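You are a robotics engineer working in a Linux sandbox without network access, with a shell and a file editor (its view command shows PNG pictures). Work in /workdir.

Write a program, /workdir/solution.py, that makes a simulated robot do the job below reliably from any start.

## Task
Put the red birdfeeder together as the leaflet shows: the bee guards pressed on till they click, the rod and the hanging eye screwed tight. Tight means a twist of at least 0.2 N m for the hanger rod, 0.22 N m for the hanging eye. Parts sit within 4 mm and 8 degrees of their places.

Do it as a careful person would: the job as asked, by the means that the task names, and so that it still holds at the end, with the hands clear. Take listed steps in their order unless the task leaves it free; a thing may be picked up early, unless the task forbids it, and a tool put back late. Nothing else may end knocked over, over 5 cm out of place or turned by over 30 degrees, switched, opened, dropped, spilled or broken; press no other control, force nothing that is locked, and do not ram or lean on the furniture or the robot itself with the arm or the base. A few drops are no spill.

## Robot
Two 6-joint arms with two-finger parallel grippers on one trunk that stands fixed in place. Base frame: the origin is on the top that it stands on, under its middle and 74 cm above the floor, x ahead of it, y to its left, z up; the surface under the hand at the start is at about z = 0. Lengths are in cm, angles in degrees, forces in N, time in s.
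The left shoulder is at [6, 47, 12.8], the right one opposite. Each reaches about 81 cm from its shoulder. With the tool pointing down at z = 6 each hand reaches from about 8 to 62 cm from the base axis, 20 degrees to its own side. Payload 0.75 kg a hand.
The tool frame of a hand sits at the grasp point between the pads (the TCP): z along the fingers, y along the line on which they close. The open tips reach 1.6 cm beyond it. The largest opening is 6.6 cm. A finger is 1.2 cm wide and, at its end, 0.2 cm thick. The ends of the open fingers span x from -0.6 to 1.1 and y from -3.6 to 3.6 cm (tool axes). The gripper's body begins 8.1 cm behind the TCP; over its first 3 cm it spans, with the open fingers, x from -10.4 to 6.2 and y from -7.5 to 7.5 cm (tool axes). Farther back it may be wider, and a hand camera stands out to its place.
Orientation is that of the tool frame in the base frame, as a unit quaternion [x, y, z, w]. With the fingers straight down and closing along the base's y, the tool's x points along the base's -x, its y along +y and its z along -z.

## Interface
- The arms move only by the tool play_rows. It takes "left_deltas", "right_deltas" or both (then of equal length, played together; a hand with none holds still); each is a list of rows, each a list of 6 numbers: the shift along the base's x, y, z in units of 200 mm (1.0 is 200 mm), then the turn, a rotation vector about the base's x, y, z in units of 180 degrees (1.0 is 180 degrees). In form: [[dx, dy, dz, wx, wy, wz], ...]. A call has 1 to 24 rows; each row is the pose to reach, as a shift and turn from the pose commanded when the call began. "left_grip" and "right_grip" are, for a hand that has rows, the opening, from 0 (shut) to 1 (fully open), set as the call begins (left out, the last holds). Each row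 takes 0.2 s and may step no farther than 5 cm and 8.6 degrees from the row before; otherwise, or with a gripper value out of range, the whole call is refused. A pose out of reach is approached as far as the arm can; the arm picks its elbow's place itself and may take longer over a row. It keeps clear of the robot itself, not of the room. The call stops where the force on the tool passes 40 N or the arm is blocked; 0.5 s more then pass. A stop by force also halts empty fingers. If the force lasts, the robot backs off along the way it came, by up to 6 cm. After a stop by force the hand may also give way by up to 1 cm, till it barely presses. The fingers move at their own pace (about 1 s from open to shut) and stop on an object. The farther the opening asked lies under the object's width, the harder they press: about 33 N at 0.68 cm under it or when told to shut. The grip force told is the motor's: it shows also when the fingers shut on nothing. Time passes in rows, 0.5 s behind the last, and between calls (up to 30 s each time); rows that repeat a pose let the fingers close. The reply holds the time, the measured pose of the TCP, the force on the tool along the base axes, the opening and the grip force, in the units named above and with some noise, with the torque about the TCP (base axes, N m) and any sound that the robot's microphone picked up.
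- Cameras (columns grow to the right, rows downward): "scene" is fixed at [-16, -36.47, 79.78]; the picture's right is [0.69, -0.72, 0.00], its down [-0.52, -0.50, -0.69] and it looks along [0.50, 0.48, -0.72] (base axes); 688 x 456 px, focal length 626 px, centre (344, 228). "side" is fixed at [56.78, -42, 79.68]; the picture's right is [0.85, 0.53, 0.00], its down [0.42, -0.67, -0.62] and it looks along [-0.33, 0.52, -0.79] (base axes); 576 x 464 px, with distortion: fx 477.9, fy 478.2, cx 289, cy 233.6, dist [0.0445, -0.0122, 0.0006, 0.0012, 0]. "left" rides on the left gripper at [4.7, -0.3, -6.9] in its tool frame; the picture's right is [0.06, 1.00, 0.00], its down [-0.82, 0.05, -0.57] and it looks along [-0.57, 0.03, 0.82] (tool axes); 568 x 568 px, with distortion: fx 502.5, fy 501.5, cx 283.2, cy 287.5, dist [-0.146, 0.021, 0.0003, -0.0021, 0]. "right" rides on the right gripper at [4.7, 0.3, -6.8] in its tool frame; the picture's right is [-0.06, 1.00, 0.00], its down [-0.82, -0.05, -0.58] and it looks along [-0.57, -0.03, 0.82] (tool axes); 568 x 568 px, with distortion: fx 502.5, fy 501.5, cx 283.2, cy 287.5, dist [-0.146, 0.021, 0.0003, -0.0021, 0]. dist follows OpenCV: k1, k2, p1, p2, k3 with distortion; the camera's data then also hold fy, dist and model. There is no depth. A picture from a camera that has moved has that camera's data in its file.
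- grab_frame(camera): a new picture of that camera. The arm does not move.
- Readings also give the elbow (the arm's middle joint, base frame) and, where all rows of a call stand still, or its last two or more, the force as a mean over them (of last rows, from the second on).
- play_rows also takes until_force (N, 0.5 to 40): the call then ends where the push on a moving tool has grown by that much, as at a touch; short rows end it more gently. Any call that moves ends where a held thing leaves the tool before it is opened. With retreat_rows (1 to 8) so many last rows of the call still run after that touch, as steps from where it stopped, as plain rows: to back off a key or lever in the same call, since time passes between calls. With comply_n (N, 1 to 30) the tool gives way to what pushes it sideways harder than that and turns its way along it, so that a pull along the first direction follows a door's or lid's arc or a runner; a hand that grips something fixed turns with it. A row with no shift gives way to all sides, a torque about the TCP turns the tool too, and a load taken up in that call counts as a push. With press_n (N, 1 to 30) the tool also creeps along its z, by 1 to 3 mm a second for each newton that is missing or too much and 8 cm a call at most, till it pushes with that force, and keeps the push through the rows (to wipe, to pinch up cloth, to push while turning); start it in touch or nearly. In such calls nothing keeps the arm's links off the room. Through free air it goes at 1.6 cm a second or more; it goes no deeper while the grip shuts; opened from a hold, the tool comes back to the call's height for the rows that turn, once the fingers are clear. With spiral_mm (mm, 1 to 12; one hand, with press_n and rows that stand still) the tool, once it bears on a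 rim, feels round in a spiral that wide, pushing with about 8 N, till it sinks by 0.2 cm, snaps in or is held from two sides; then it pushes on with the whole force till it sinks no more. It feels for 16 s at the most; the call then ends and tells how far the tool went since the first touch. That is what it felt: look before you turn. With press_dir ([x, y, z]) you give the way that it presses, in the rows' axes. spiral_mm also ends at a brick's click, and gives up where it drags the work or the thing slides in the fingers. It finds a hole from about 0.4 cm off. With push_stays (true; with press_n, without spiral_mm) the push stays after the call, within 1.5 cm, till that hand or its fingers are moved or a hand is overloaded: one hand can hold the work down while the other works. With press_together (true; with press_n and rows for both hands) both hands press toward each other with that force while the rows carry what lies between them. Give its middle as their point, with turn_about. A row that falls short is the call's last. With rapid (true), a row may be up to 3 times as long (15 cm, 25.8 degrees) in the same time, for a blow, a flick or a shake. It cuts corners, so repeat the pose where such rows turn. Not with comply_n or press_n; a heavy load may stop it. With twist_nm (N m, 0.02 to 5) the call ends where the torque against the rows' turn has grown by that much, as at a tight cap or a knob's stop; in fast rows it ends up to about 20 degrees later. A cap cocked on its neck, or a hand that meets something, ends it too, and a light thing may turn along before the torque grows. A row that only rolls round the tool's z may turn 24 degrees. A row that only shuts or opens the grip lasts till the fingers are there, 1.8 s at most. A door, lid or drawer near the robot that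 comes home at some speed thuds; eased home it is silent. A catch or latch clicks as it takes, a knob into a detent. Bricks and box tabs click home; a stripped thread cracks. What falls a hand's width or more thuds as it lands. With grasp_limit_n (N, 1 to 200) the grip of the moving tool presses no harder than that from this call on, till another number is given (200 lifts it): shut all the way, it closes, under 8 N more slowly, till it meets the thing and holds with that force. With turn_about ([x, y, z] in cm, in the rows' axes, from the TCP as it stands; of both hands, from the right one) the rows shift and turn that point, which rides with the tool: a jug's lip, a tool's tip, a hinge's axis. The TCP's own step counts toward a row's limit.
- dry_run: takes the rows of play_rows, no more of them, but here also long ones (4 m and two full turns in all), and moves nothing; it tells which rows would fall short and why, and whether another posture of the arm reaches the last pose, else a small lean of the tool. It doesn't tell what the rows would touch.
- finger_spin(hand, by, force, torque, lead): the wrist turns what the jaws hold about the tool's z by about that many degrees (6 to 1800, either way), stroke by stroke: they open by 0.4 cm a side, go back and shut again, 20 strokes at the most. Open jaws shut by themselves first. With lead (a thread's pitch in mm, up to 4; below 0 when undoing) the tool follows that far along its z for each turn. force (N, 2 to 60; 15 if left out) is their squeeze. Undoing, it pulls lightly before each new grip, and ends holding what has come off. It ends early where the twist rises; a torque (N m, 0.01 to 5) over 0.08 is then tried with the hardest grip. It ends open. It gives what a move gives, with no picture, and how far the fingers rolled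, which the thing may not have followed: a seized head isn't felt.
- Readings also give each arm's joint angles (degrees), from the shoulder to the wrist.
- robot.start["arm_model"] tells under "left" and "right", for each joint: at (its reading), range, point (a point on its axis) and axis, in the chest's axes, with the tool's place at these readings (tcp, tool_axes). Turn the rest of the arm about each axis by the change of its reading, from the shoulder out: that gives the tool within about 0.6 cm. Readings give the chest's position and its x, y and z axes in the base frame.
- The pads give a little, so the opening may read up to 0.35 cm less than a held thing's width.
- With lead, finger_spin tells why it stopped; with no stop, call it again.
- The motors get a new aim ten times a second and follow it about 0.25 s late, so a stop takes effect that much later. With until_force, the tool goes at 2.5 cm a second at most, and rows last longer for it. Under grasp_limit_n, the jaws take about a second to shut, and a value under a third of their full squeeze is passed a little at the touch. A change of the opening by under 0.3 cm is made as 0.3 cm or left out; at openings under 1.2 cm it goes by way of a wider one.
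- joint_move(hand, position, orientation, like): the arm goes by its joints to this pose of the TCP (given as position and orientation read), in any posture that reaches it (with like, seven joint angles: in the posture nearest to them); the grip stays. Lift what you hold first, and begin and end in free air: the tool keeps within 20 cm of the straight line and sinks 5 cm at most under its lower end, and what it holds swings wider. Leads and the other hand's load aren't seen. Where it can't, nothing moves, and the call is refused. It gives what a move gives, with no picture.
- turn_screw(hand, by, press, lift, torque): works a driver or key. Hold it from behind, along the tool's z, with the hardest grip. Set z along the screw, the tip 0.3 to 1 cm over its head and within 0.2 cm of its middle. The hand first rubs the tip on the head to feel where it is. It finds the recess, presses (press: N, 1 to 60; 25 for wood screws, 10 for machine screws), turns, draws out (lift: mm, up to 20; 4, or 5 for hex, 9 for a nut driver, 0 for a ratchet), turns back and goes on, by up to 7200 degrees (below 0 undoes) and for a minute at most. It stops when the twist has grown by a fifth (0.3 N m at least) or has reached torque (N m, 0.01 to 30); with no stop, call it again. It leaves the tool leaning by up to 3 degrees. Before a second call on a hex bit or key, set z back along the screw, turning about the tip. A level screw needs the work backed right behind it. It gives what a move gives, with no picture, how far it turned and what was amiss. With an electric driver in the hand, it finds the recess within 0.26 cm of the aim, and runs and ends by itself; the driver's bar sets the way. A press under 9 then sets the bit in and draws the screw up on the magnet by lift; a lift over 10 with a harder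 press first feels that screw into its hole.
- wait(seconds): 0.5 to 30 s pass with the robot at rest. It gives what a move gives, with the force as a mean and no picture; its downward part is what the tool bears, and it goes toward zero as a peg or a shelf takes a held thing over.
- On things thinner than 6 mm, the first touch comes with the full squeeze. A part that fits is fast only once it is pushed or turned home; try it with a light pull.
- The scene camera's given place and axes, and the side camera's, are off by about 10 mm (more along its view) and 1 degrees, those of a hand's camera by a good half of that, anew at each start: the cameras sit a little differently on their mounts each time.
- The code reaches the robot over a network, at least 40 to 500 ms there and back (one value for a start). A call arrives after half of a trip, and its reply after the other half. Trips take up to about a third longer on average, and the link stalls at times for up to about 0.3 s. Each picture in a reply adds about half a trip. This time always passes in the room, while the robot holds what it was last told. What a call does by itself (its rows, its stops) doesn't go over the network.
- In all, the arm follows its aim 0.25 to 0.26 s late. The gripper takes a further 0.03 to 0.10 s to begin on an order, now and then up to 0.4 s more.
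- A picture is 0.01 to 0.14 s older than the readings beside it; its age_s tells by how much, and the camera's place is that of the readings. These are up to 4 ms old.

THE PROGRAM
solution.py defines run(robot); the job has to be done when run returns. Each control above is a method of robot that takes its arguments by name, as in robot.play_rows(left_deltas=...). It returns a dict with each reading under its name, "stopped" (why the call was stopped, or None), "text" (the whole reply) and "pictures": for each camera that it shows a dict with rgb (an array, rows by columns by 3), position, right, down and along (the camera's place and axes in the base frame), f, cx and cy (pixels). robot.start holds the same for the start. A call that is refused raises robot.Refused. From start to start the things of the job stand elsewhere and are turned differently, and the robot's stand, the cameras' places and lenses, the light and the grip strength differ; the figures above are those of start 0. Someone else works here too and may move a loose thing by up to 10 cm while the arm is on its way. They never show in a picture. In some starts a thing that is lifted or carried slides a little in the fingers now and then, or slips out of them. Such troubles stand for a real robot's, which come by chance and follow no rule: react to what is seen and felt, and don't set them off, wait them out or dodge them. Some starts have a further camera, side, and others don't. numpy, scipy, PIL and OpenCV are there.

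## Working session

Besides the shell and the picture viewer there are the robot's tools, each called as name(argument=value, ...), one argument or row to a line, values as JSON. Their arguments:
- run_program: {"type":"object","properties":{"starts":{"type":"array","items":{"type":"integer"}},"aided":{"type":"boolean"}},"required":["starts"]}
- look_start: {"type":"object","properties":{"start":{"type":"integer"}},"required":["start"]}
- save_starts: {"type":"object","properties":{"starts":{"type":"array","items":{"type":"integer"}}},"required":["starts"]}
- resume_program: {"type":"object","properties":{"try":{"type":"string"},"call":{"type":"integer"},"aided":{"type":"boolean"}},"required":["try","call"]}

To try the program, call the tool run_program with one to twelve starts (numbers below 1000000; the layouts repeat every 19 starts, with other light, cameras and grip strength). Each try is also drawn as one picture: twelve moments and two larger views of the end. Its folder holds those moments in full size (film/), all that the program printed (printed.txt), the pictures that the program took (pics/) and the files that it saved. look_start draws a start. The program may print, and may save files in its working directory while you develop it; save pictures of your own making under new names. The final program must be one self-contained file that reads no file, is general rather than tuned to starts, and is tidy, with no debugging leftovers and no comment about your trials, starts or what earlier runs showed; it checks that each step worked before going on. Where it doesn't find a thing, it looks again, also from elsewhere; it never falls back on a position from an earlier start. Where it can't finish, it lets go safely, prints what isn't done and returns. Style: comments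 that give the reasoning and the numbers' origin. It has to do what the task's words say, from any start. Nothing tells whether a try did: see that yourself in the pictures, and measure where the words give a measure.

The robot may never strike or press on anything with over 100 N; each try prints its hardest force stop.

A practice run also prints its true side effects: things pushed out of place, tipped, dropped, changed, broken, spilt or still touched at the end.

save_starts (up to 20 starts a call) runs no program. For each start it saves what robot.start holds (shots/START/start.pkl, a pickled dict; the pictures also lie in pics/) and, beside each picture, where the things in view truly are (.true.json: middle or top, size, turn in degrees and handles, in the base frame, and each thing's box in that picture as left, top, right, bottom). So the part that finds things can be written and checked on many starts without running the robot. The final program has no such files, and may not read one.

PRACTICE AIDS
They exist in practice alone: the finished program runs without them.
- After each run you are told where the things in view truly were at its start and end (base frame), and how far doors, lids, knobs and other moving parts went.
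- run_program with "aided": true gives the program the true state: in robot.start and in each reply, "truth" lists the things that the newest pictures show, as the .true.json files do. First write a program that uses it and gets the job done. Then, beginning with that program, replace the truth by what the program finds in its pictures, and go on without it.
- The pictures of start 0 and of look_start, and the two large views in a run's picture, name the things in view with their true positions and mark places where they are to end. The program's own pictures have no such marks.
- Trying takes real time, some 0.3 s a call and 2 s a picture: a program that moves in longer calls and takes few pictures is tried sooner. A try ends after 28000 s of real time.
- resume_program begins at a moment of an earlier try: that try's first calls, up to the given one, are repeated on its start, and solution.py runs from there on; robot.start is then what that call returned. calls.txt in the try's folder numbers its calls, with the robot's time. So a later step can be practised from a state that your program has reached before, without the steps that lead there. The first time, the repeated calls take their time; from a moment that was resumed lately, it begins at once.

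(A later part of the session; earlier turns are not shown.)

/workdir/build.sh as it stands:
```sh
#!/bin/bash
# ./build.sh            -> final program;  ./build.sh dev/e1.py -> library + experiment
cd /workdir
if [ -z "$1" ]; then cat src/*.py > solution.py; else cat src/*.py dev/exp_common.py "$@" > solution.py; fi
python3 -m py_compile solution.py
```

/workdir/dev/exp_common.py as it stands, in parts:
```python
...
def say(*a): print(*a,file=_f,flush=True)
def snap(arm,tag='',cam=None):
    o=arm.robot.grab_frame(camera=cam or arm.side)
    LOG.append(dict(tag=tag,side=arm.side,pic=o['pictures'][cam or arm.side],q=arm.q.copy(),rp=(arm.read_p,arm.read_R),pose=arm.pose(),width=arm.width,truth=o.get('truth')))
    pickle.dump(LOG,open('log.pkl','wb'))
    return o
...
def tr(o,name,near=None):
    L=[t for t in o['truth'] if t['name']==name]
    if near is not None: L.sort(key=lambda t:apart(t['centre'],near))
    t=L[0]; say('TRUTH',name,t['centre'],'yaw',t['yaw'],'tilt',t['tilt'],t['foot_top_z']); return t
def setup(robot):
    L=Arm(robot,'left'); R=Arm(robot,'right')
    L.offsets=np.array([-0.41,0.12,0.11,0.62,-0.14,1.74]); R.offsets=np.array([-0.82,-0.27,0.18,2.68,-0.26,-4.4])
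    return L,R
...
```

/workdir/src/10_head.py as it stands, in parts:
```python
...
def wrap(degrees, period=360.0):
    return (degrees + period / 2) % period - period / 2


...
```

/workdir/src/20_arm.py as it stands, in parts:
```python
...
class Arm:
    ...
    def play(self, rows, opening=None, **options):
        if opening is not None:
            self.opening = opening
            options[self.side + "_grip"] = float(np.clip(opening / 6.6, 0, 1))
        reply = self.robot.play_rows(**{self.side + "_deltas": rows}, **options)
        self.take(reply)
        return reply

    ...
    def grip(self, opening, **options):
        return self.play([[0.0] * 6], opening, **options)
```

```bash
cd /workdir && cat dev/study2.py dev/tab.py dev/mont.py; cat runs/009_start0/log.txt | cut -c1-330; python3 dev/tab.py
```

```text
from study import *
def fit(run,side,model,verbose=False):
    am,dish,D=pickle.load(open(run+'/obs.pkl','rb'))
    D=[d for d in D if d['side']==side]
    K=Kin({'arm_model':am},side)
    lm=sorted({(n,c) for d in D for n,c,_ in d['o']})
    for d in D:
        d['c'],d['R']=campose(d['pic']); d['q']=np.array(d['read'][side+'_joint angles'])[IDX]
        p,R,P,A=K.fk(d['q'],True); d['P']=P; d['A']=A; d['tp']=p; d['tR']=R
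        # gravity torques from rough masses
        ms=[(0.8,(P[1]+P[2])/2,2),(0.6,(P[2]+P[4])/2,4),(0.15,P[4],5),(1.0,p-12*R[:,2]-1.0*R[:,0],6)]
        d['tau']=np.array([sum(m*np.cross(x-P[j],[0,0,-0.098])@A[j] for m,x,k in ms if j<k) for j in range(6)])
        d['ray']=rays(d['pic'],[g for _,_,g in d['o']]) if d['o'] else np.zeros((0,3))
        d['rr']=rays(d['pic'],d['ring']) if len(d['ring']) else np.zeros((0,3))
        d['id']=[lm.index((n,c)) for n,c,_ in d['o']]
    L0=np.array([c for n,c in lm]); isg=np.array([n=='bee guard' for n,c in lm])
    def pose(x,d):
        dq=np.radians(x[:6]*('off' in model)+x[12:18]*d['tau']*('flex' in model)+x[18:24]*np.tanh(d['tau']/0.03)*('play' in model))
        c=d['c'].copy(); R=d['R'].copy()
        c=c+R@x[6:9]; R=R@rod(np.radians(x[9:12]))
        for j in range(5,-1,-1):
            Q=rod(d['A'][j]*dq[j]); c=d['P'][j]+Q@(c-d['P'][j]); R=Q@R
        if 'base' in model:
            Q=rod(np.radians(x[27:30])); c=d['P'][0]+Q@(c-d['P'][0])+x[24:27]; R=Q@R
        return c,R
    def res(x,parts=False):
        L=np.c_[L0+x[34:].reshape(-1,2),np.where(isg,1.72,0.85+x[30])]
        r=[];r2=[]
        for d in D:
            c,R=pose(x,d)
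            X=(L[d['id']]-c)@R
            r.append(((X/X[:,2:]-d['ray'])[:,:2]*502).ravel())
            w=d['rr']@R.T; t=(2.0+x[31]-c[2])/w[:,2]; Y=c+w*t[:,None]
            r2.append((np.hypot(*(Y[:,:2]-dish[:2]).T)-9.7-x[32])*502/t*0.5)
        if parts: return r,r2
        return np.concatenate(r+r2+[x[34:]/0.03,x[:6]/5,x[6:9]/0.6,x[9:12]/0.6,x[12:24]/2,x[24:30]/1,x[30:34]/2])
    x=np.zeros(34+2*len(lm))
    x=least_squares(res,x,loss='soft_l1',f_scale=2,max_nfev=25).x
    x=least_squares(res,x,loss='cauchy',f_scale=1.5,max_nfev=25).x
    r,r2=res(x,True); a=np.concatenate(r)
    print(run,side,model,'med px',np.median(np.abs(a)).round(2),'90%',np.percentile(np.abs(a),90).round(2),'off',x[:6],'cam',x[6:12],'flex',x[12:18],'play',x[18:24],'base',x[24:30],'geo',x[30:33])
    if verbose:
        for d,e in zip(D,r):
            c,R=pose(x,d); 
            print('  ',d['q'],'tau',d['tau'][1:],'dc',c-d['c'],'dR',Rot.from_matrix(R@d['R'].T).as_rotvec(degrees=True),'res',e.reshape(-1,2).mean(0) if len(e) else '')
if __name__=='__main__':
    for run in sys.argv[1:]:
        for side in('right','left'):
            for m in (['off'],['off','flex','play']): fit(run,side,m)
import json,glob,pickle,numpy as np
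for s in range(19):
    th={}
    for f in glob.glob(f'shots/{s}/pics/*.true.json'):
        for t in json.load(open(f))['things']:
            th[(t['name'],tuple(t['centre']))]=t
    d=pickle.load(open(f'shots/{s}/start.pkl','rb'))
    print('START',s,list(d['pictures']), 'L',d['left_position'],'R',d['right_position'], 'sh',d['arm_model']['left']['point'][1], d['chest position'])
    by={}
    for (n,c),t in th.items(): by.setdefault(n,[]).append(t)
    for n in ['nectar dish','feeder cover','hanger rod','ant moat','hanging eye']:
        for t in by.pop(n,[]): print('  ',n,t['centre'],t['size'],t['yaw'],t['tilt'],end=';')
    print()
    for n in ['feeder flower','bee guard']:
        print('  ',n,[tuple(t['centre'][:2]) for t in by.get(n,[])], set((tuple(t['size']),t['tilt']) for t in by.get(n,[]))); by.pop(n,0)
    print('   other',[(n,t['centre']) for n in by for t in by[n]])
import sys, cv2, numpy as np
def mont(files, out, cols=3, scale=1.0, labels=None):
    ims=[cv2.imread(f) if isinstance(f,str) else f for f in files]
    h=max(i.shape[0] for i in ims); w=max(i.shape[1] for i in ims)
    rows=(len(ims)+cols-1)//cols
    M=np.zeros((rows*h,cols*w,3),np.uint8)
    for k,i in enumerate(ims):
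        i=i.copy()
        if labels: cv2.putText(i,str(labels[k]),(5,20),0,0.6,(0,255,255),2)
        M[k//cols*h:k//cols*h+i.shape[0],k%cols*w:k%cols*w+i.shape[1]]=i
    if scale!=1: M=cv2.resize(M,None,fx=scale,fy=scale,interpolation=cv2.INTER_AREA if scale<1 else cv2.INTER_CUBIC)
    cv2.imwrite(out,M)
if __name__=='__main__':
    import os
    mont(sys.argv[4:],sys.argv[1],int(sys.argv[2]),float(sys.argv[3]),[os.path.basename(f) for f in sys.argv[4:]])
    110.2 l 1 [28.35 19.79 16.36] tilt [0.23 0.47] yaw -50 F [-0.5 -0.3 -4.2] Tz 0.02 w 1.66 
    111.2 l 1 [28.16 19.64 15.75] tilt [0.39 0.02] yaw -50 F [1.1 0.3 0.1] Tz -0.07 w 1.66 
    112.3 l 2 [28.08 19.52 14.99] tilt [-0.4   1.03] yaw -50 F [-0.8  1.3  0.1] Tz -0.04 w 1.66 
    113.3 l 1 [28.11 19.51 14.89] tilt [-0.39  1.03] yaw -50 F [-0.9  2.  -1.5] Tz 0.02 w 1.66 
    114.3 l 1 [28.31 19.56 14.86] tilt [0.06 1.19] yaw -50 F [-0.3 -0.1 -0.9] Tz -0.05 w 1.66 
    115.3 l 1 [28.16 19.46 14.88] tilt [-0.34  0.88] yaw -50 F [-0.7  1.8 -1.3] Tz -0.02 w 1.66 
    116.3 l 1 [28.16 19.44 14.88] tilt [-0.24  0.83] yaw -50 F [-0.5  0.9  0. ] Tz 0.06 w 1.66 
    117.3 l 1 [28.16 19.44 14.87] tilt [-0.24  0.83] yaw -50 F [-0.2  0.2 -0.1] Tz 0.00 w 1.66 
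TRUTH hanger rod [28.1, 19.5, 12.6] yaw 26.0 tilt 1 [7.1, 18.2]
TRUTH nectar dish [28.0, 19.5, 3.4] yaw -4.0 tilt 0 [0.0, 6.9]
    119.5 l 6 [28.11 19.55 13.85] tilt [-1.65  2.91] yaw -50 F [-1.6  2.5 -2.9] Tz -0.04 w 1.66 {'until_force': 6} stopped in row 5 (left hand): the force on the tool changed by as much as was asked; the commanded pose now lies on the row's line, as far along as th
TRUTH hanger rod [28.0, 19.6, 11.6] yaw 26.0 tilt 0 [6.1, 17.1]
    121.5 l 4 [28.13 19.45 13.82] tilt [-1.76  2.96] yaw -50 F [-2.8  2.8  7.1] Tz 0.02 w 1.66 {'press_n': 5}
TRUTH hanger rod [28.0, 19.5, 11.6] yaw 26.0 tilt 0 [6.1, 17.1]
    122.9 l 3 [28.15 19.42 13.78] tilt [-1.91  2.91] yaw -109 F [-3.1  2.1  2.7] Tz 0.05 w 1.66 {'press_n': 4, 'twist_nm': 0.15}
      J6 -59.7
TRUTH hanger rod [28.0, 19.5, 11.6] yaw -34.0 tilt 0 [6.1, 17.1]
TRUTH nectar dish [28.0, 19.5, 3.4] yaw -3.0 tilt 0 [0.0, 6.9]
    124.3 l 3 [28.1  19.42 13.73] tilt [-2.52  3.09] yaw -169 F [-2.3  2.7  4.5] Tz 0.06 w 1.66 {'press_n': 4, 'twist_nm': 0.15}
      J6 -119.9
TRUTH hanger rod [28.0, 19.5, 11.6] yaw -94.0 tilt 0 [6.1, 17.1]
TRUTH nectar dish [28.0, 19.5, 3.4] yaw -3.0 tilt 0 [0.0, 6.9]
    125.6 l 3 [28.12 19.43 13.68] tilt [-3.    3.58] yaw 136 F [-2.5  1.2  2.3] Tz 0.05 w 1.66 {'press_n': 4, 'twist_nm': 0.15} left hand out of reach, approached as far as the arm can: row 3 (row 3: joint 6 at its end (1 is at the shoulder); short by 0.0 cm and 5.0 degrees)
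      J6 -174.7
TRUTH hanger rod [28.0, 19.5, 11.5] yaw -148.0 tilt 0 [6.0, 17.1]
TRUTH nectar dish [28.0, 19.5, 3.4] yaw -3.0 tilt 0 [0.0, 6.9]
178.2 [28.88 19.35 13.23] ['fingers rolled: 360.0', 'strokes: 6']
TRUTH hanger rod [28.7, 19.4, 11.5] yaw -178.0 tilt 0 [6.0, 17.0]
TRUTH nectar dish [28.7, 19.4, 3.4] yaw -77.0 tilt 0 [0.0, 6.9]
START 0 ['scene', 'right', 'left', 'side'] L [31.82, 15.48, 27.62] R [33.75, -9.6, 21.52] sh [6.0, 47.0, 0.0] [0.0, -0.01, 12.79]
   nectar dish [28.1, 19.8, 3.4] [20.0, 20.0, 6.8] -5.0 0;   feeder cover [35.0, 43.7, 1.5] [14.9, 14.9, 2.9] 90.0 0;   hanger rod [46.8, 28.6, 5.5] [2.7, 2.6, 11.0] 54.0 0;   ant moat [51.4, 45.4, 1.3] [5.0, 5.0, 2.6] 118.0 0;   hanging eye [39.7, 3.8, 1.2] [3.6, 2.5, 5.2] 116.0 90;
   feeder flower [(19.9, 4.1), (53.5, -11.8), (40.1, -12.5), (46.6, -3.1), (38.8, -5.3)] {((3.5, 3.3, 1.3), 0)}
   bee guard [(31.4, 5.7), (18.1, -3.0), (26.8, -13.6), (42.7, -19.5), (32.5, -10.8)] {((1.5, 1.5, 1.7), 0)}
   other [('foam sieve', [24.0, -28.0, 1.4])]
START 1 ['scene', 'right', 'left', 'side'] L [39.56, 46.87, 26.39] R [33.81, -36.06, 26.99] sh [6.0, 47.0, 0.0] [0.02, -0.01, 12.78]
   nectar dish [41.0, -7.7, 3.4] [20.0, 20.0, 6.8] -95.0 0;   feeder cover [22.6, 21.8, 1.5] [14.9, 14.9, 2.9] 22.0 0;   hanger rod [34.4, 7.5, 5.5] [2.7, 2.6, 11.0] 72.0 0;   ant moat [46.5, 21.0, 1.3] [5.0, 5.0, 2.6] -180.0 0;   hanging eye [51.2, -27.9, 1.2] [3.6, 2.5, 5.2] -84.0 90;
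   feeder flower [(30.1, -27.3), (42.0, -37.2), (29.1, -35.6), (26.4, -4.3), (20.6, 0.4)] {((3.5, 3.3, 1.3), 0)}
   bee guard [(21.7, -35.8), (5.8, -8.5), (21.7, -28.2), (46.0, -31.8), (39.5, -29.4)] {((1.5, 1.5, 1.7), 0)}
   other [('blue square cover', [42.5, 46.5, 1.9])]
START 2 ['scene', 'right', 'left', 'side'] L [40.12, 26.56, 21.53] R [34.15, -8.06, 21.4] sh [6.0, 47.0, 0.0] [0.01, 0.0, 12.78]
   nectar dish [33.9, 16.2, 3.4] [20.0, 20.0, 6.8] -91.0 0;   feeder cover [26.8, 39.5, 1.5] [14.9, 14.9, 2.9] 95.0 0;   hanger rod [50.5, 30.4, 5.5] [2.7, 2.6, 11.0] 114.0 0;   ant moat [39.5, 50.4, 1.3] [5.0, 5.0, 2.6] 84.0 0;   hanging eye [49.3, 21.4, 1.2] [3.6, 2.5, 5.2] -89.0 90;
   feeder flower [(12.1, 11.0), (25.2, -10.2), (21.0, 1.3), (16.6, -10.1), (52.3, -2.3)] {((3.5, 3.3, 1.3), 0)}
   bee guard [(29.2, -22.4), (15.7, 5.5), (20.2, 14.9), (31.9, -4.8), (50.9, 4.2)] {((1.5, 1.5, 1.7), 0)}
   other [('birdfeeder leaflet', [64.7, 24.5, 13.3])]
START 3 ['scene', 'right', 'left', 'side'] L [39.45, 46.85, 20.18] R [27.55, -31.56, 33.17] sh [6.0, 47.0, 0.0] [0.0, 0.01, 12.79]
   nectar dish [34.0, -3.0, 3.4] [20.0, 20.0, 6.8] -90.0 0;   feeder cover [35.4, 23.6, 1.5] [14.9, 14.9, 2.9] 17.0 0;   hanger rod [48.6, 15.0, 5.5] [2.7, 2.6, 11.0] 119.0 0;   ant moat [58.4, 25.6, 1.3] [5.0, 5.0, 2.6] 166.0 0;   hanging eye [19.1, -7.8, 1.2] [3.6, 2.5, 5.2] -59.0 90;
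   feeder flower [(21.4, -32.7), (50.9, -36.1), (39.9, -29.9), (49.8, 4.4), (9.3, -11.2)] {((3.5, 3.3, 1.3), 0)}
   bee guard [(26.8, -41.4), (46.0, -30.0), (17.1, -18.4), (7.3, -31.3), (40.2, -21.2)] {((1.5, 1.5, 1.7), 0)}
   other [('blue square cover', [42.5, 46.5, 1.9])]
START 4 ['scene', 'right', 'left', 'side'] L [34.57, 6.52, 21.34] R [39.54, -30.82, 21.61] sh [6.0, 47.0, 0.0] [-0.0, 0.01, 12.8]
   nectar dish [31.3, 5.5, 3.4] [20.0, 20.0, 6.8] -94.0 0;   feeder cover [25.7, 30.6, 1.5] [14.9, 14.9, 2.9] 74.0 0;   hanger rod [47.2, 20.8, 5.5] [2.7, 2.6, 11.0] 106.0 0;   ant moat [48.3, 35.3, 1.3] [5.0, 5.0, 2.6] 144.0 0;   hanging eye [47.1, 4.1, 1.2] [3.6, 2.5, 5.2] -100.0 90;
   feeder flower [(25.5, -27.9), (14.5, -17.7), (13.6, -1.8), (57.6, -23.4), (48.7, -8.6)] {((3.5, 3.3, 1.3), 0)}
   bee guard [(33.7, -10.9), (16.3, -31.8), (30.7, -16.6), (33.6, -26.6), (46.4, -3.4)] {((1.5, 1.5, 1.7), 0)}
   other [('juicing bowl', [39.5, -41.4, 3.1])]
START 5 ['scene', 'right', 'left', 'side'] L [28.34, 5.16, 26.96] R [30.78, -17.28, 26.79] sh [6.0, 47.0, 0.0] [-0.01, -0.02, 12.79]
   nectar dish [33.2, 13.1, 3.4] [20.0, 20.0, 6.8] -90.0 0;   feeder cover [11.1, 26.6, 1.5] [14.9, 14.9, 2.9] -36.0 0;   hanger rod [46.9, 34.8, 5.5] [2.7, 2.6, 11.0] 84.0 0;   ant moat [43.0, 52.0, 1.3] [5.0, 5.0, 2.6] 32.0 0;   hanging eye [42.1, -16.9, 1.2] [3.6, 2.5, 5.2] 49.0 90;
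   feeder flower [(31.7, -5.8), (14.5, -6.9), (46.8, -2.2), (17.5, 4.4), (23.6, -19.1)] {((3.5, 3.3, 1.3), 0)}
   bee guard [(21.3, -7.1), (35.3, -17.1), (11.5, 12.3), (39.3, -3.4), (40.9, -7.0)] {((1.5, 1.5, 1.7), 0)}
   other [('foam sieve', [24.0, -28.0, 1.4])]
START 6 ['scene', 'right', 'left', 'side'] L [35.13, 3.09, 21.42] R [33.78, -24.63, 26.72] sh [6.0, 47.0, 0.0] [-0.0, 0.0, 12.8]
   nectar dish [38.1, -0.2, 3.4] [20.0, 20.0, 6.8] 177.0 0;   feeder cover [16.9, 23.0, 1.5] [14.9, 14.9, 2.9] -18.0 0;   hanger rod [47.7, 13.7, 5.5] [2.7, 2.6, 11.0] 119.0 0;   ant moat [40.1, 22.4, 1.3] [5.0, 5.0, 2.6] 128.0 0;   hanging eye [56.8, -21.7, 1.2] [3.6, 2.5, 5.2] 110.0 90;
   feeder flower [(48.3, -25.3), (23.1, -14.6), (36.1, -14.9), (22.9, -35.3), (30.8, -20.8)] {((3.5, 3.3, 1.3), 0)}
   bee guard [(22.1, 4.8), (47.8, -14.6), (40.8, -28.9), (6.2, -11.5), (37.7, -22.4)] {((1.5, 1.5, 1.7), 0)}
   other [('birdfeeder leaflet', [64.8, 4.5, 13.3])]
START 7 ['scene', 'right', 'left', 'side'] L [34.23, 8.19, 21.39] R [31.37, -16.09, 24.67] sh [6.0, 47.0, 0.0] [-0.01, -0.0, 12.8]
   nectar dish [29.7, 6.8, 3.4] [20.0, 20.0, 6.8] -99.0 0;   feeder cover [14.9, 29.4, 1.5] [14.9, 14.9, 2.9] -18.0 0;   hanger rod [48.9, 17.8, 5.5] [2.7, 2.6, 11.0] 98.0 0;   ant moat [57.3, 25.4, 1.3] [5.0, 5.0, 2.6] 153.0 0;   hanging eye [31.1, -13.7, 1.2] [3.6, 2.5, 5.2] 41.0 90;
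   feeder flower [(11.9, -10.9), (41.9, -13.5), (21.2, -16.6), (49.4, -19.5), (34.5, -20.6)] {((3.5, 3.3, 1.3), 0)}
   bee guard [(18.0, -22.4), (45.5, 9.9), (36.7, -26.2), (40.7, -21.2), (15.5, -17.8)] {((1.5, 1.5, 1.7), 0)}
   other [('foam sieve', [24.0, -38.0, 1.4])]
START 8 ['scene', 'right', 'left', 'side'] L [33.97, 24.41, 23.61] R [34.23, -7.84, 21.42] sh [6.0, 47.0, 0.0] [0.01, 0.01, 12.8]
   nectar dish [30.3, 17.9, 3.4] [20.0, 20.0, 6.8] -84.0 0;   feeder cover [32.6, 38.9, 1.5] [14.9, 14.9, 2.9] -98.0 0;   hanger rod [45.7, 28.9, 5.5] [2.7, 2.6, 11.0] 84.0 0;   ant moat [46.6, 41.4, 1.3] [5.0, 5.0, 2.6] -151.0 0;   hanging eye [46.0, 10.0, 1.2] [3.6, 2.5, 5.2] -143.0 90;
   feeder flower [(17.3, -17.6), (23.4, -12.2), (30.1, 2.5), (40.2, -18.9), (5.8, 13.8)] {((3.5, 3.3, 1.3), 0)}
   bee guard [(39.6, -8.0), (34.9, -12.0), (52.7, -13.3), (6.8, -2.5), (47.9, 3.4)] {((1.5, 1.5, 1.7), 0)}
   other [('foam sieve', [24.0, -28.0, 1.4])]
START 9 ['scene', 'right', 'left', 'side'] L [30.36, 18.2, 29.63] R [33.15, -11.78, 21.45] sh [6.0, 47.0, 0.0] [0.02, -0.01, 12.81]
   nectar dish [34.0, 7.0, 3.4] [20.0, 20.0, 6.8] -90.0 0;   feeder cover [16.2, 30.8, 1.5] [14.9, 14.9, 2.9] 164.0 0;   hanger rod [45.8, 25.3, 5.5] [2.7, 2.6, 11.0] 104.0 0;   ant moat [36.2, 37.0, 1.3] [5.0, 5.0, 2.6] 83.0 0;   hanging eye [8.9, -15.8, 1.2] [3.6, 2.5, 5.2] -84.0 90;
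   feeder flower [(16.8, 6.5), (27.0, -12.3), (52.5, -14.6), (13.2, -8.9), (38.6, 21.4)] {((3.5, 3.3, 1.3), 0)}
   bee guard [(46.7, -17.2), (43.8, -24.3), (40.2, -6.4), (16.1, -15.9), (49.9, 15.1)] {((1.5, 1.5, 1.7), 0)}
   other [('foam sieve', [24.0, -38.0, 1.4])]
START 10 ['scene', 'right', 'left', 'side'] L [33.46, 11.44, 26.35] R [35.97, -21.15, 21.53] sh [6.0, 47.0, 0.0] [0.0, 0.01, 12.8]
   nectar dish [35.2, 6.5, 3.4] [20.0, 20.0, 6.8] -84.0 0;   feeder cover [21.4, 29.8, 1.5] [14.9, 14.9, 2.9] -46.0 0;   hanger rod [49.0, 21.9, 5.5] [2.7, 2.6, 11.0] 116.0 0;   ant moat [38.0, 30.6, 1.3] [5.0, 5.0, 2.6] -105.0 0;   hanging eye [37.4, -12.7, 1.2] [3.6, 2.5, 5.2] -155.0 90;
   feeder flower [(16.4, -18.4), (12.1, -3.1), (13.6, 4.2), (9.3, -25.4), (20.7, -6.5)] {((3.5, 3.3, 1.3), 0)}
   bee guard [(31.0, -14.2), (25.1, -11.2), (49.0, 12.5), (45.2, -21.9), (33.1, -19.8)] {((1.5, 1.5, 1.7), 0)}
   other [('foam sieve', [24.0, -38.0, 1.4])]
START 11 ['scene', 'right', 'left', 'side'] L [34.98, 4.44, 21.35] R [41.3, -36.07, 26.23] sh [6.0, 47.0, 0.0] [-0.01, -0.02, 12.79]
   nectar dish [34.0, 2.0, 3.4] [20.0, 20.0, 6.8] -90.0 0;   feeder cover [23.8, 23.1, 1.5] [14.9, 14.9, 2.9] 74.0 0;   hanger rod [40.0, 20.8, 5.5] [2.7, 2.6, 11.0] 80.0 0;   ant moat [46.7, 39.4, 1.3] [5.0, 5.0, 2.6] 13.0 0;   hanging eye [30.4, -21.3, 1.2] [3.6, 2.5, 5.2] 171.0 90;
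   feeder flower [(19.3, 9.3), (32.1, -11.9), (42.2, -22.0), (51.6, -25.1), (17.6, -22.3)] {((3.5, 3.3, 1.3), 0)}
   bee guard [(49.5, -18.2), (13.9, -6.8), (49.7, 5.5), (44.0, -31.3), (49.4, -2.7)] {((1.5, 1.5, 1.7), 0)}
   other [('juicing bowl', [39.5, -46.3, 3.1])]
START 12 ['scene', 'right', 'left', 'side'] L [34.18, 8.83, 23.89] R [29.14, -20.08, 28.74] sh [6.0, 47.0, 0.0] [-0.01, -0.0, 12.78]
   nectar dish [34.7, 7.0, 3.4] [20.0, 20.0, 6.8] -93.0 0;   feeder cover [21.1, 29.9, 1.5] [14.9, 14.9, 2.9] 160.0 0;   hanger rod [45.6, 26.1, 5.5] [2.7, 2.6, 11.0] 108.0 0;   ant moat [37.7, 40.2, 1.3] [5.0, 5.0, 2.6] -38.0 0;   hanging eye [41.3, -22.5, 1.2] [3.6, 2.5, 5.2] 169.0 90;
   feeder flower [(19.9, 12.0), (17.9, -3.1), (32.9, -29.3), (30.9, -13.4), (55.0, -25.4)] {((3.5, 3.3, 1.3), 0)}
   bee guard [(10.8, -4.0), (43.7, -8.2), (25.9, -20.3), (20.4, -18.4), (25.9, -8.2)] {((1.5, 1.5, 1.7), 0)}
   other [('birdfeeder leaflet', [61.6, 1.6, 13.3])]
START 13 ['scene', 'right', 'left', 'side'] L [39.63, 46.87, 28.46] R [39.35, -41.1, 29.13] sh [6.0, 47.0, 0.0] [0.01, -0.0, 12.79]
   nectar dish [28.7, -1.3, 3.4] [20.0, 20.0, 6.8] -5.0 0;   feeder cover [30.4, 22.8, 1.5] [14.9, 14.9, 2.9] 103.0 0;   hanger rod [44.7, 14.8, 5.5] [2.7, 2.6, 11.0] 104.0 0;   ant moat [45.0, 1.2, 1.3] [5.0, 5.0, 2.6] -68.0 0;   hanging eye [7.0, -9.5, 1.2] [3.6, 2.5, 5.2] 38.0 90;
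   feeder flower [(10.2, -26.8), (33.3, -18.2), (49.2, -23.8), (36.2, -28.2), (13.0, -19.9)] {((3.5, 3.3, 1.3), 0)}
   bee guard [(30.3, -36.8), (25.7, -17.7), (42.1, -16.3), (50.4, -5.7), (27.3, -29.3)] {((1.5, 1.5, 1.7), 0)}
   other [('blue square cover', [42.5, 46.5, 1.9])]
START 14 ['scene', 'right', 'left', 'side'] L [35.81, 21.52, 21.54] R [27.13, -9.45, 21.49] sh [6.0, 47.0, 0.0] [-0.0, -0.0, 12.81]
   nectar dish [35.5, 16.4, 3.4] [20.0, 20.0, 6.8] -89.0 0;   feeder cover [26.9, 40.7, 1.5] [14.9, 14.9, 2.9] 35.0 0;   hanger rod [46.9, 35.0, 5.5] [2.7, 2.6, 11.0] 122.0 0;   ant moat [49.7, 52.0, 1.3] [5.0, 5.0, 2.6] -100.0 0;   hanging eye [44.3, -4.6, 1.2] [3.6, 2.5, 5.2] -34.0 90;
   feeder flower [(12.0, -14.2), (27.7, -6.4), (16.9, 6.1), (17.3, 23.0), (20.1, -7.8)] {((3.5, 3.3, 1.3), 0)}
   bee guard [(35.3, -2.8), (27.6, -19.7), (31.9, -15.5), (33.3, 3.0), (50.4, 24.7)] {((1.5, 1.5, 1.7), 0)}
   other [('foam sieve', [24.0, -28.0, 1.4])]
START 15 ['scene', 'right', 'left', 'side'] L [35.85, 21.37, 21.59] R [32.67, -13.03, 21.55] sh [6.0, 47.0, 0.0] [0.0, -0.0, 12.79]
   nectar dish [25.9, 9.6, 3.4] [20.0, 20.0, 6.8] -106.0 0;   feeder cover [23.5, 33.0, 1.5] [14.9, 14.9, 2.9] 10.0 0;   hanger rod [48.1, 23.9, 5.5] [2.7, 2.6, 11.0] 78.0 0;   ant moat [37.8, 32.9, 1.3] [5.0, 5.0, 2.6] 94.0 0;   hanging eye [32.2, -15.9, 1.2] [3.6, 2.5, 5.2] -123.0 90;
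   feeder flower [(13.8, -7.4), (20.0, -17.1), (52.3, -19.1), (47.5, -2.7), (45.5, 9.2)] {((3.5, 3.3, 1.3), 0)}
   bee guard [(36.4, -5.6), (42.3, 25.8), (27.7, -27.0), (14.3, -27.0), (43.5, -22.7)] {((1.5, 1.5, 1.7), 0)}
   other [('foam sieve', [24.0, -38.0, 1.4])]
START 16 ['scene', 'right', 'left', 'side'] L [39.63, 46.84, 28.76] R [33.35, -48.08, 29.41] sh [6.0, 47.0, 0.0] [-0.0, 0.0, 12.8]
   nectar dish [36.4, 1.0, 3.4] [20.0, 20.0, 6.8] -75.0 0;   feeder cover [16.4, 30.8, 1.5] [14.9, 14.9, 2.9] 18.0 0;   hanger rod [47.0, 17.2, 5.5] [2.7, 2.6, 11.0] 51.0 0;   ant moat [31.9, 27.9, 1.3] [5.0, 5.0, 2.6] -172.0 0;   hanging eye [31.9, -17.0, 1.2] [3.6, 2.5, 5.2] -167.0 90;
   feeder flower [(17.9, -2.4), (12.2, -10.6), (37.6, -18.4), (18.2, -18.6), (15.7, -32.2)] {((3.5, 3.3, 1.3), 0)}
   bee guard [(21.4, -24.8), (9.1, -20.6), (47.4, -24.3), (44.8, -17.6), (34.0, -30.3)] {((1.5, 1.5, 1.7), 0)}
   other [('red round cover', [34.0, 47.5, 1.9])]
START 17 ['scene', 'right', 'left', 'side'] L [33.41, 11.51, 21.53] R [31.3, -16.37, 26.84] sh [6.0, 47.0, 0.0] [-0.01, -0.0, 12.81]
   nectar dish [28.8, 17.2, 3.4] [20.0, 20.0, 6.8] -88.0 0;   feeder cover [30.7, 43.5, 1.5] [14.9, 14.9, 2.9] 13.0 0;   hanger rod [44.3, 38.2, 5.5] [2.7, 2.6, 11.0] 122.0 0;   ant moat [45.2, 46.8, 1.3] [5.0, 5.0, 2.6] -103.0 0;   hanging eye [44.8, 0.5, 1.2] [3.6, 2.5, 5.2] 150.0 90;
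   feeder flower [(18.7, -4.8), (29.8, -20.2), (32.4, -3.7), (22.9, -11.9), (41.9, -17.4)] {((3.5, 3.3, 1.3), 0)}
   bee guard [(12.4, -14.6), (34.3, 2.0), (50.0, 20.6), (48.4, -5.9), (40.3, -9.6)] {((1.5, 1.5, 1.7), 0)}
   other [('foam sieve', [24.0, -28.0, 1.4])]
START 18 ['scene', 'right', 'left', 'side'] L [37.05, 19.29, 21.6] R [33.54, -10.54, 21.56] sh [6.0, 47.0, 0.0] [0.0, 0.0, 12.8]
   nectar dish [21.1, 15.8, 3.4] [20.0, 20.0, 6.8] 10.0 0;   feeder cover [29.7, 39.1, 1.5] [14.9, 14.9, 2.9] -116.0 0;   hanger rod [45.8, 22.7, 5.5] [2.7, 2.6, 11.0] 57.0 0;   ant moat [57.9, 45.4, 1.3] [5.0, 5.0, 2.6] -63.0 0;   hanging eye [44.7, 0.5, 1.2] [3.6, 2.5, 5.2] -85.0 90;
   feeder flower [(44.5, -18.3), (32.5, -2.7), (8.2, -8.7), (12.0, 0.6), (34.9, -9.2)] {((3.5, 3.3, 1.3), 0)}
   bee guard [(45.3, -12.7), (51.6, -10.0), (21.9, -15.2), (23.8, -2.7), (38.5, 11.0)] {((1.5, 1.5, 1.7), 0)}
   other [('foam sieve', [24.0, -28.0, 1.4])]
```

View /workdir/start0/pics/000_scene.png

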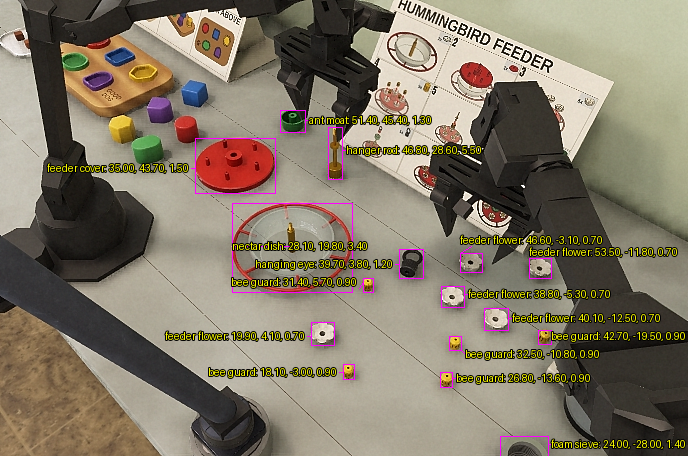

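```bash
cd /workdir && ls runs/009_start0 runs/009_start0/* | head -50; tail -25 runs/009_start0/calls.txt | cut -c1-200; cat shots/0/pics/*scene*.true.json | head -60
```

```text
runs/009_start0/calls.txt
runs/009_start0/film.png
runs/009_start0/log.pkl
runs/009_start0/log.txt
runs/009_start0/printed.txt
runs/009_start0/solution.py

runs/009_start0:
calls.txt
film
film.png
log.pkl
log.txt
pics
printed.txt
solution.py

runs/009_start0/film:
00_0s.png
01_11s.png
02_21s.png
03_40s.png
04_50s.png
05_60s.png
06_72s.png
07_84s.png
08_95s.png
09_113s.png
10_126s.png
11_179s.png

runs/009_start0/pics:
112_left.json
112_left.png
122_left.json
122_left.png
125_left.json
125_left.png
130_left.json
130_left.png
134_left.json
134_left.png
86 103.8 s play_rows
87 104.8 s play_rows
88 105.8 s play_rows
89 106.8 s play_rows
90 107.8 s play_rows
91 108.7 s play_rows
92 109.0 s grab_frame
93 110.2 s play_rows
94 111.2 s play_rows
95 112.3 s play_rows
96 113.3 s play_rows
97 114.3 s play_rows
98 115.3 s play_rows
99 116.3 s play_rows
100 117.3 s play_rows
101 117.5 s grab_frame
102 119.5 s play_rows
103 119.8 s grab_frame
104 121.5 s play_rows
105 122.9 s play_rows
106 124.3 s play_rows
107 125.6 s play_rows
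108 125.9 s grab_frame
109 178.2 s finger_spin
110 178.4 s grab_frame
{"time_s": 0.0, "things": [{"name": "nectar dish", "centre": [28.1, 19.8, 3.4], "size": [20.0, 20.0, 6.8], "yaw": -5.0, "tilt": 0, "foot_top_z": [0.0, 6.9], "box": [232, 203, 352, 292]}, {"name": "feeder cover", "centre": [35.0, 43.7, 1.5], "size": [14.9, 14.9, 2.9], "yaw": 90.0, "tilt": 0, "foot_top_z": [0.0, 2.9], "box": [195, 138, 275, 193]}, {"name": "feeder flower", "centre": [19.9, 4.1, 0.7], "size": [3.5, 3.3, 1.3], "yaw": -106.0, "tilt": 0, "foot_top_z": [0.0, 1.3], "box": [311, 322, 334, 345]}, {"name": "feeder flower", "centre": [53.5, -11.8, 0.7], "size": [3.5, 3.3, 1.3], "yaw": -121.0, "tilt": 0, "foot_top_z": [0.0, 1.3], "box": [529, 258, 551, 278]}, {"name": "feeder flower", "centre": [40.1, -12.5, 0.7], "size": [3.5, 3.3, 1.3], "yaw": -47.0, "tilt": 0, "foot_top_z": [0.0, 1.3], "box": [484, 308, 508, 330]}, {"name": "feeder flower", "centre": [46.6, -3.1, 0.7], "size": [3.5, 3.3, 1.3], "yaw": -19.0, "tilt": 0, "foot_top_z": [0.0, 1.3], "box": [460, 253, 482, 272]}, {"name": "feeder flower", "centre": [38.8, -5.3, 0.7], "size": [3.5, 3.3, 1.3], "yaw": -101.0, "tilt": 0, "foot_top_z": [0.0, 1.3], "box": [441, 286, 464, 307]}, {"name": "ant moat", "centre": [51.4, 45.4, 1.3], "size": [5.0, 5.0, 2.6], "yaw": 118.0, "tilt": 0, "foot_top_z": [0.0, 2.6], "box": [280, 110, 305, 132]}, {"name": "bee guard", "centre": [31.4, 5.7, 0.9], "size": [1.5, 1.5, 1.7], "yaw": -106.0, "tilt": 0, "foot_top_z": [0.0, 1.7], "box": [363, 278, 373, 292]}, {"name": "bee guard", "centre": [18.1, -3.0, 0.9], "size": [1.5, 1.5, 1.7], "yaw": -1.0, "tilt": 0, "foot_top_z": [0.0, 1.7], "box": [343, 364, 354, 379]}, {"name": "bee guard", "centre": [26.8, -13.6, 0.9], "size": [1.5, 1.5, 1.7], "yaw": -170.0, "tilt": 0, "foot_top_z":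 [0.0, 1.7], "box": [440, 372, 452, 387]}, {"name": "bee guard", "centre": [42.7, -19.5, 0.9], "size": [1.5, 1.5, 1.7], "yaw": 169.0, "tilt": 0, "foot_top_z": [0.0, 1.7], "box": [538, 330, 551, 344]}, {"name": "bee guard", "centre": [32.5, -10.8, 0.9], "size": [1.5, 1.5, 1.7], "yaw": -152.0, "tilt": 0, "foot_top_z": [0.0, 1.7], "box": [449, 336, 461, 350]}, {"name": "hanger rod", "centre": [46.8, 28.6, 5.5], "size": [2.7, 2.6, 11.0], "yaw": 54.0, "tilt": 0, "foot_top_z": [0.0, 11.0], "box": [328, 127, 342, 179]}, {"name": "hanging eye", "centre": [39.7, 3.8, 1.2], "size": [3.6, 2.5, 5.2], "yaw": 116.0, "tilt": 90, "foot_top_z": [0.0, 2.5], "box": [399, 249, 423, 278]}, {"name": "foam sieve", "centre": [24.0, -28.0, 1.4], "size": [5.9, 5.9, 2.7], "yaw": -90.0, "tilt": 0, "foot_top_z": [0.0, 2.7], "box": [500, 436, 548, 456]}]}
```

```bash
cd /workdir && cat > dev/e4.py <<'EOF'
def roll(A,deg,step=23.5,**k):
    z=A.read_R[:,2]; n=int(abs(deg)/step)+1
    out=A.play([[0,0,0]+list(z*deg/n*(i+1)/180) for i in range(n)],**k)
    say('      J6',A.q[5], 'T',A.torque); return out
def both(o):
    a=tr(o,'hanger rod'); b=tr(o,'nectar dish'); tr(o,'feeder cover'); say('REL',wrap(a['yaw']-b['yaw']))
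def run(robot):
    L,R=setup(robot)
    say(robot.start['text'])
    for cyc in range(3):
        o=L.grip(3.0); both(o)
        o=roll(L,-(165-L.q[5])); both(o)
        o=L.grip(0); both(o)
        for k in range(5):
            o=roll(L,66,press_n=6,twist_nm=0.15); both(o)
            if o['stopped']: break
        if o['stopped']: break
    say(o['text'])
    snap(L)
EOF
./build.sh dev/e4.py
```

```text
(no output)
```

resume_program(
  try="runs/009_start0",
  call=108,
  aided=true,
)

```text
start 0: the program ran to its end; ended at 168 s after 25 calls; force stops 0; side effects: hf rod is still touched; hf flower0 does not stay where it was left; picture: runs/010_start0/film.png
truly, at the start (base frame, cm): nectar dish middle [28.1, 19.8, 3.4], turned -5.0 degrees; feeder cover middle [35.0, 43.7, 1.5], turned 90.0 degrees; feeder flower middle [19.9, 4.1, 0.7], turned -106.0 degrees; feeder flower middle [53.5, -11.8, 0.7], turned -121.0 degrees; feeder flower middle [40.1, -12.5, 0.7], turned -47.0 degrees; feeder flower middle [46.6, -3.1, 0.7], turned -19.0 degrees; feeder flower middle [38.8, -5.3, 0.7], turned -101.0 degrees; ant moat middle [51.4, 45.4, 1.3], turned 118.0 degrees; bee guard middle [31.4, 5.7, 0.9], turned -106.0 degrees; bee guard middle [18.1, -3.0, 0.9], turned -1.0 degrees; bee guard middle [26.8, -13.6, 0.9], turned -170.0 degrees; bee guard middle [42.7, -19.5, 0.9], turned 169.0 degrees; bee guard middle [32.5, -10.8, 0.9], turned -152.0 degrees; hanger rod middle [46.8, 28.6, 5.5], turned 54.0 degrees; hanging eye middle [39.7, 3.8, 1.2], turned 116.0 degrees; foam sieve middle [24.0, -28.0, 1.4], turned -90.0 degrees
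truly, at the end (base frame, cm): nectar dish middle [27.3, 20.1, 3.7], turned -57.0 degrees; feeder cover middle [27.4, 20.1, 4.3], turned -1.0 degrees; feeder flower middle [22.7, 18.6, 4.9], turned 157.0 degrees; feeder flower middle [53.5, -11.8, 0.7], turned -121.0 degrees; feeder flower middle [40.1, -12.5, 0.7], turned -47.0 degrees; feeder flower middle [46.6, -3.1, 0.7], turned -19.0 degrees; feeder flower middle [38.8, -5.3, 0.7], turned -101.0 degrees; ant moat middle [51.4, 45.4, 1.3], turned 118.0 degrees; bee guard middle [22.7, 18.6, 5.9], turned 150.0 degrees; bee guard middle [18.1, -3.0, 0.9], turned -1.0 degrees; bee guard middle [26.8, -13.6, 0.9], turned -170.0 degrees; bee guard middle [42.7, -19.5, 0.9], turned 169.0 degrees; bee guard middle [32.5, -10.8, 0.9], turned -152.0 degrees; hanger rod middle [27.7, 19.8, 11.5], turned -75.0 degrees; hanging eye middle [39.7, 3.8, 1.2], turned 116.0 degrees; foam sieve middle [24.0, -28.0, 1.4], turned -90.0 degrees
```

```bash
cd /workdir && cat runs/010_start0/log.txt | cut -c1-300 | grep -v 'feeder cover'
```

```text
taken
    127.3 l 1 [28.07 19.4  13.51] tilt [-3.34  3.62] yaw 135 F [-1.2  0.5 -1.3] Tz -0.03 w 2.96 
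TRUTH hanger rod [28.0, 19.5, 11.6] yaw -149.0 tilt 0 [6.1, 17.1]
TRUTH nectar dish [28.0, 19.5, 3.4] yaw -3.0 tilt 0 [0.0, 6.9]
REL -146.0
    131.2 l 15 [28.26 19.31 13.08] tilt [-4.17  3.72] yaw 115 F [ 1.9 -2.3  0.6] Tz -0.02 w 2.96 
      J6 163.7 T [-0.07  0.01 -0.02]
TRUTH hanger rod [28.0, 19.5, 11.6] yaw -149.0 tilt 0 [6.1, 17.1]
TRUTH nectar dish [28.0, 19.5, 3.4] yaw -3.0 tilt 0 [0.0, 6.9]
REL -146.0
    132.5 l 1 [28.26 19.34 13.08] tilt [-4.06  3.91] yaw 115 F [ 1.3 -1.3  0. ] Tz 0.02 w 1.48 
TRUTH hanger rod [28.1, 19.5, 11.6] yaw -149.0 tilt 0 [6.1, 17.1]
TRUTH nectar dish [28.0, 19.5, 3.4] yaw -3.0 tilt 0 [0.0, 6.9]
REL -146.0
    134.3 l 3 [28.03 19.29 12.98] tilt [-5.05  3.04] yaw 50 F [-1.8  1.7  5.2] Tz 0.08 w 1.46 {'press_n': 6, 'twist_nm': 0.15}
      J6 98.0 T [ 0.03 -0.18  0.08]
TRUTH hanger rod [28.1, 19.5, 11.5] yaw 151.0 tilt 0 [6.0, 17.1]
TRUTH nectar dish [28.1, 19.5, 3.4] yaw -3.0 tilt 0 [0.0, 6.9]
REL 154.0
    135.7 l 3 [28.04 19.4  12.91] tilt [-5.44  3.09] yaw -16 F [-3.1  2.2  6.9] Tz 0.07 w 1.43 {'press_n': 6, 'twist_nm': 0.15}
      J6 32.0 T [ 0.23 -0.14  0.07]
TRUTH hanger rod [28.1, 19.4, 11.5] yaw 87.0 tilt 0 [6.0, 17.0]
TRUTH nectar dish [28.1, 19.3, 3.4] yaw -2.0 tilt 0 [0.0, 6.9]
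REL 89.0
    137.2 l 3 [28.17 19.52 12.78] tilt [-5.9   3.26] yaw -82 F [-0.5  1.5  5.7] Tz 0.07 w 1.38 {'press_n': 6, 'twist_nm': 0.15}
      J6 -34.8 T [ 0.2  -0.11  0.07]
TRUTH hanger rod [28.1, 19.3, 11.5] yaw 23.0 tilt 0 [6.0, 17.0]
TRUTH nectar dish [28.1, 19.3, 3.4] yaw -2.0 tilt 0 [0.0, 6.9]
REL 25.0
    138.7 l 3 [28.3  19.45 12.7 ] tilt [-6.09  3.12] yaw -148 F [1.1 0.2 5.8] Tz 0.08 w 1.38 {'press_n': 6, 'twist_nm': 0.15}
      J6 -100.8 T [ 0.15 -0.09  0.08]
TRUTH hanger rod [28.1, 19.4, 11.5] yaw -43.0 tilt 0 [6.0, 17.0]
TRUTH nectar dish [28.1, 19.3, 3.4] yaw -2.0 tilt 0 [0.0, 6.9]
REL -41.0
    140.1 l 3 [28.24 19.35 12.58] tilt [-6.36  3.19] yaw 146 F [-0.6 -1.3  5.3] Tz 0.05 w 1.35 {'press_n': 6, 'twist_nm': 0.15}
      J6 -166.4 T [ 0.09 -0.22  0.05]
TRUTH hanger rod [28.0, 19.4, 11.5] yaw -108.0 tilt 0 [6.0, 17.0]
TRUTH nectar dish [28.0, 19.4, 3.4] yaw -4.0 tilt 0 [0.0, 6.9]
REL -104.0
    141.2 l 1 [28.18 19.38 12.33] tilt [-6.71  3.58] yaw 146 F [ 0.6 -0.1  0. ] Tz 0.02 w 3.04 
TRUTH hanger rod [28.0, 19.4, 11.5] yaw -108.0 tilt 0 [6.0, 17.0]
TRUTH nectar dish [28.0, 19.4, 3.4] yaw -4.0 tilt 0 [0.0, 6.9]
REL -104.0
    145.0 l 15 [28.23 19.29 11.9 ] tilt [-7.33  3.86] yaw 116 F [ 1.5 -2.   1.3] Tz -0.06 w 3.04 
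      J6 163.5 T [ 0.01  0.   -0.06]
TRUTH hanger rod [28.0, 19.4, 11.5] yaw -108.0 tilt 0 [6.0, 17.0]
TRUTH nectar dish [28.0, 19.4, 3.4] yaw -4.0 tilt 0 [0.0, 6.9]
REL -104.0
    146.2 l 1 [28.18 19.31 11.89] tilt [-7.38  3.99] yaw 117 F [ 0.2 -1.5 -0.1] Tz -0.02 w 1.2 
TRUTH hanger rod [28.1, 19.5, 11.5] yaw -108.0 tilt 0 [6.0, 17.0]
TRUTH nectar dish [28.1, 19.5, 3.4] yaw -4.0 tilt 0 [0.0, 6.9]
REL -104.0
    148.0 l 3 [28.39 19.36 12.06] tilt [-7.39  3.24] yaw 52 F [0.  0.8 4.7] Tz 0.06 w 1.22 {'press_n': 6, 'twist_nm': 0.15}
      J6 98.3 T [-0.05 -0.57  0.06]
TRUTH hanger rod [28.5, 19.5, 11.6] yaw -174.0 tilt 2 [6.1, 17.2]
TRUTH nectar dish [28.2, 19.6, 3.6] yaw -5.0 tilt 2 [-0.2, 7.4]
REL -169.0
    149.4 l 3 [28.12 19.42 11.82] tilt [-8.26  3.81] yaw -14 F [-1.2  0.5  5.1] Tz 0.06 w 1.2 {'press_n': 6, 'twist_nm': 0.15}
      J6 32.6 T [ 0.19 -0.15  0.06]
TRUTH hanger rod [28.4, 19.3, 11.4] yaw 121.0 tilt 0 [5.9, 16.9]
TRUTH nectar dish [28.4, 19.3, 3.4] yaw -2.0 tilt 0 [0.0, 6.9]
REL 123.0
    150.8 l 3 [28.31 19.57 11.7 ] tilt [-8.14  4.1 ] yaw -80 F [-0.6  1.4  9.4] Tz 0.04 w 1.17 {'press_n': 6, 'twist_nm': 0.15}
      J6 -33.6 T [ 0.57 -0.49  0.04]
TRUTH hanger rod [28.4, 19.3, 11.4] yaw 56.0 tilt 0 [5.9, 16.9]
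TRUTH nectar dish [28.4, 19.3, 3.4] yaw -2.0 tilt 0 [0.0, 6.9]
REL 58.0
    152.2 l 3 [28.81 19.73 11.85] tilt [-7.95  4.23] yaw -145 F [1.8 2.1 3.1] Tz 0.07 w 1.17 {'press_n': 6, 'twist_nm': 0.15}
      J6 -99.6 T [-0.07 -0.74  0.07]
TRUTH hanger rod [28.4, 19.4, 11.7] yaw -15.0 tilt 3 [6.1, 17.3]
TRUTH nectar dish [28.0, 19.4, 3.7] yaw -6.0 tilt 3 [-0.3, 7.8]
REL -9.0
    153.5 l 3 [28.29 19.49 11.44] tilt [-8.75  5.2 ] yaw 148 F [ 0.5 -0.6  3.6] Tz 0.06 w 1.12 {'press_n': 6, 'twist_nm': 0.15}
      J6 -165.0 T [ 0.19 -0.09  0.06]
TRUTH hanger rod [27.9, 19.7, 11.4] yaw -79.0 tilt 0 [5.9, 16.9]
TRUTH nectar dish [27.9, 19.6, 3.4] yaw -14.0 tilt 0 [0.0, 6.9]
REL -65.0
    154.9 l 1 [28.29 19.48 11.37] tilt [-8.69  5.36] yaw 148 F [ 1.1 -0.1 -0.4] Tz 0.10 w 3.04 
TRUTH hanger rod [27.9, 19.6, 11.4] yaw -80.0 tilt 0 [5.9, 16.9]
TRUTH nectar dish [27.9, 19.6, 3.4] yaw -14.0 tilt 0 [0.0, 6.9]
REL -66.0
    158.7 l 15 [28.06 19.34 11.03] tilt [-9.56  5.62] yaw 117 F [ 1.6 -0.2  0.1] Tz -0.02 w 3.04 
      J6 163.8 T [-0.02  0.01 -0.02]
TRUTH hanger rod [27.9, 19.6, 11.4] yaw -80.0 tilt 0 [5.9, 16.9]
TRUTH nectar dish [27.9, 19.6, 3.4] yaw -14.0 tilt 0 [0.0, 6.9]
REL -66.0
    160.1 l 1 [28.3  19.53 11.1 ] tilt [-9.01  5.87] yaw 117 F [0.7 1.  4.7] Tz -0.05 w 1.07 
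TRUTH hanger rod [28.2, 19.8, 11.5] yaw -79.0 tilt 2 [6.0, 17.1]
TRUTH nectar dish [28.0, 19.7, 3.6] yaw -14.0 tilt 2 [-0.2, 7.4]
REL -65.0
    161.9 l 3 [28.82 19.7  11.54] tilt [-8.82  5.26] yaw 53 F [2.2 1.1 4.6] Tz 0.04 w 1.07 {'press_n': 6, 'twist_nm': 0.15}
      J6 99.0 T [-0.19 -0.76  0.04]
TRUTH hanger rod [29.1, 19.9, 11.9] yaw -147.0 tilt 7 [6.2, 17.6]
TRUTH nectar dish [28.1, 20.2, 4.1] yaw -21.0 tilt 7 [-0.8, 8.9]
REL -126.0
    163.2 l 3 [28.31 19.65 11.08] tilt [-9.66  6.53] yaw -12 F [-0.1  1.8  0.4] Tz 0.08 w 1.04 {'press_n': 6, 'twist_nm': 0.15}
      J6 33.9 T [-0.16 -0.07  0.08]
TRUTH hanger rod [28.9, 19.4, 11.4] yaw 149.0 tilt 1 [5.9, 16.9]
TRUTH nectar dish [28.9, 19.5, 3.5] yaw -41.0 tilt 1 [-0.1, 7.1]
REL -170.0
    164.6 l 3 [28.55 19.79 10.88] tilt [-9.21  6.49] yaw -79 F [1.  1.9 9.7] Tz 0.07 w 1.04 {'press_n': 6, 'twist_nm': 0.15}
      J6 -32.0 T [ 0.44 -0.78  0.07]
TRUTH hanger rod [28.8, 19.2, 11.4] yaw 86.0 tilt 1 [5.8, 16.9]
TRUTH nectar dish [28.8, 19.2, 3.5] yaw -47.0 tilt 0 [0.0, 7.0]
REL 133.0
    166.0 l 3 [28.68 19.6  11.01] tilt [-9.14  6.45] yaw -144 F [ 2.3 -0.1  5.6] Tz 0.07 w 1.07 {'press_n': 6, 'twist_nm': 0.15}
      J6 -98.2 T [-0.37 -0.64  0.07]
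TRUTH hanger rod [28.2, 19.0, 11.6] yaw -5.0 tilt 4 [6.0, 17.3]
TRUTH nectar dish [27.8, 19.4, 3.8] yaw -51.0 tilt 4 [-0.5, 8.0]
REL 46.0
    167.4 l 3 [28.41 19.53 10.81] tilt [-8.78  7.19] yaw 149 F [0.6 0.2 5.1] Tz 0.04 w 0.99 {'press_n': 6, 'twist_nm': 0.15}
      J6 -163.7 T [-0.11 -0.35  0.04]
TRUTH hanger rod [27.8, 19.8, 11.6] yaw -74.0 tilt 4 [6.0, 17.2]
TRUTH nectar dish [27.4, 20.0, 3.7] yaw -57.0 tilt 4 [-0.5, 8.0]
REL -17.0
clock: 167.4
left_position: [28.38, 19.5, 10.93]
left_orientation: [0.953, -0.286, -0.088, -0.043]
left_ft_force: [0.6, 0.2, 5.1]
left_ft_torque: [-0.11, -0.35, 0.04]
left_grip_width: 0.99
left_finger_force: 32.9
left_joint angles: [50.1, 10.4, 0.0, 100.5, 1.4, 80.2, -163.7]
left_elbow: [13.2, 38.3, 41.19]
right_position: [28.14, -25.67, 20.03]
right_orientation: [-0.231, 0.973, -0.023, 0.014]
right_ft_force: [-0.4, -0.4, -0.3]
right_ft_torque: [0.0, 0.0, -0.01]
right_grip_width: 6.6
right_finger_force: 0.2
right_joint angles: [45.9, -9.4, 0.0, 105.9, -3.1, 83.7, 19.4]
right_elbow: [6.7, -46.3, 43.39]
left joints allow a turn about the tool's z of: [10.0, -340.0]
chest position: [0.0, -0.01, 12.79]
chest axes: [[1.0, 0.0, 0.0], [0.0, 1.0, 0.0], [0.0, 0.0, 1.0]]
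```

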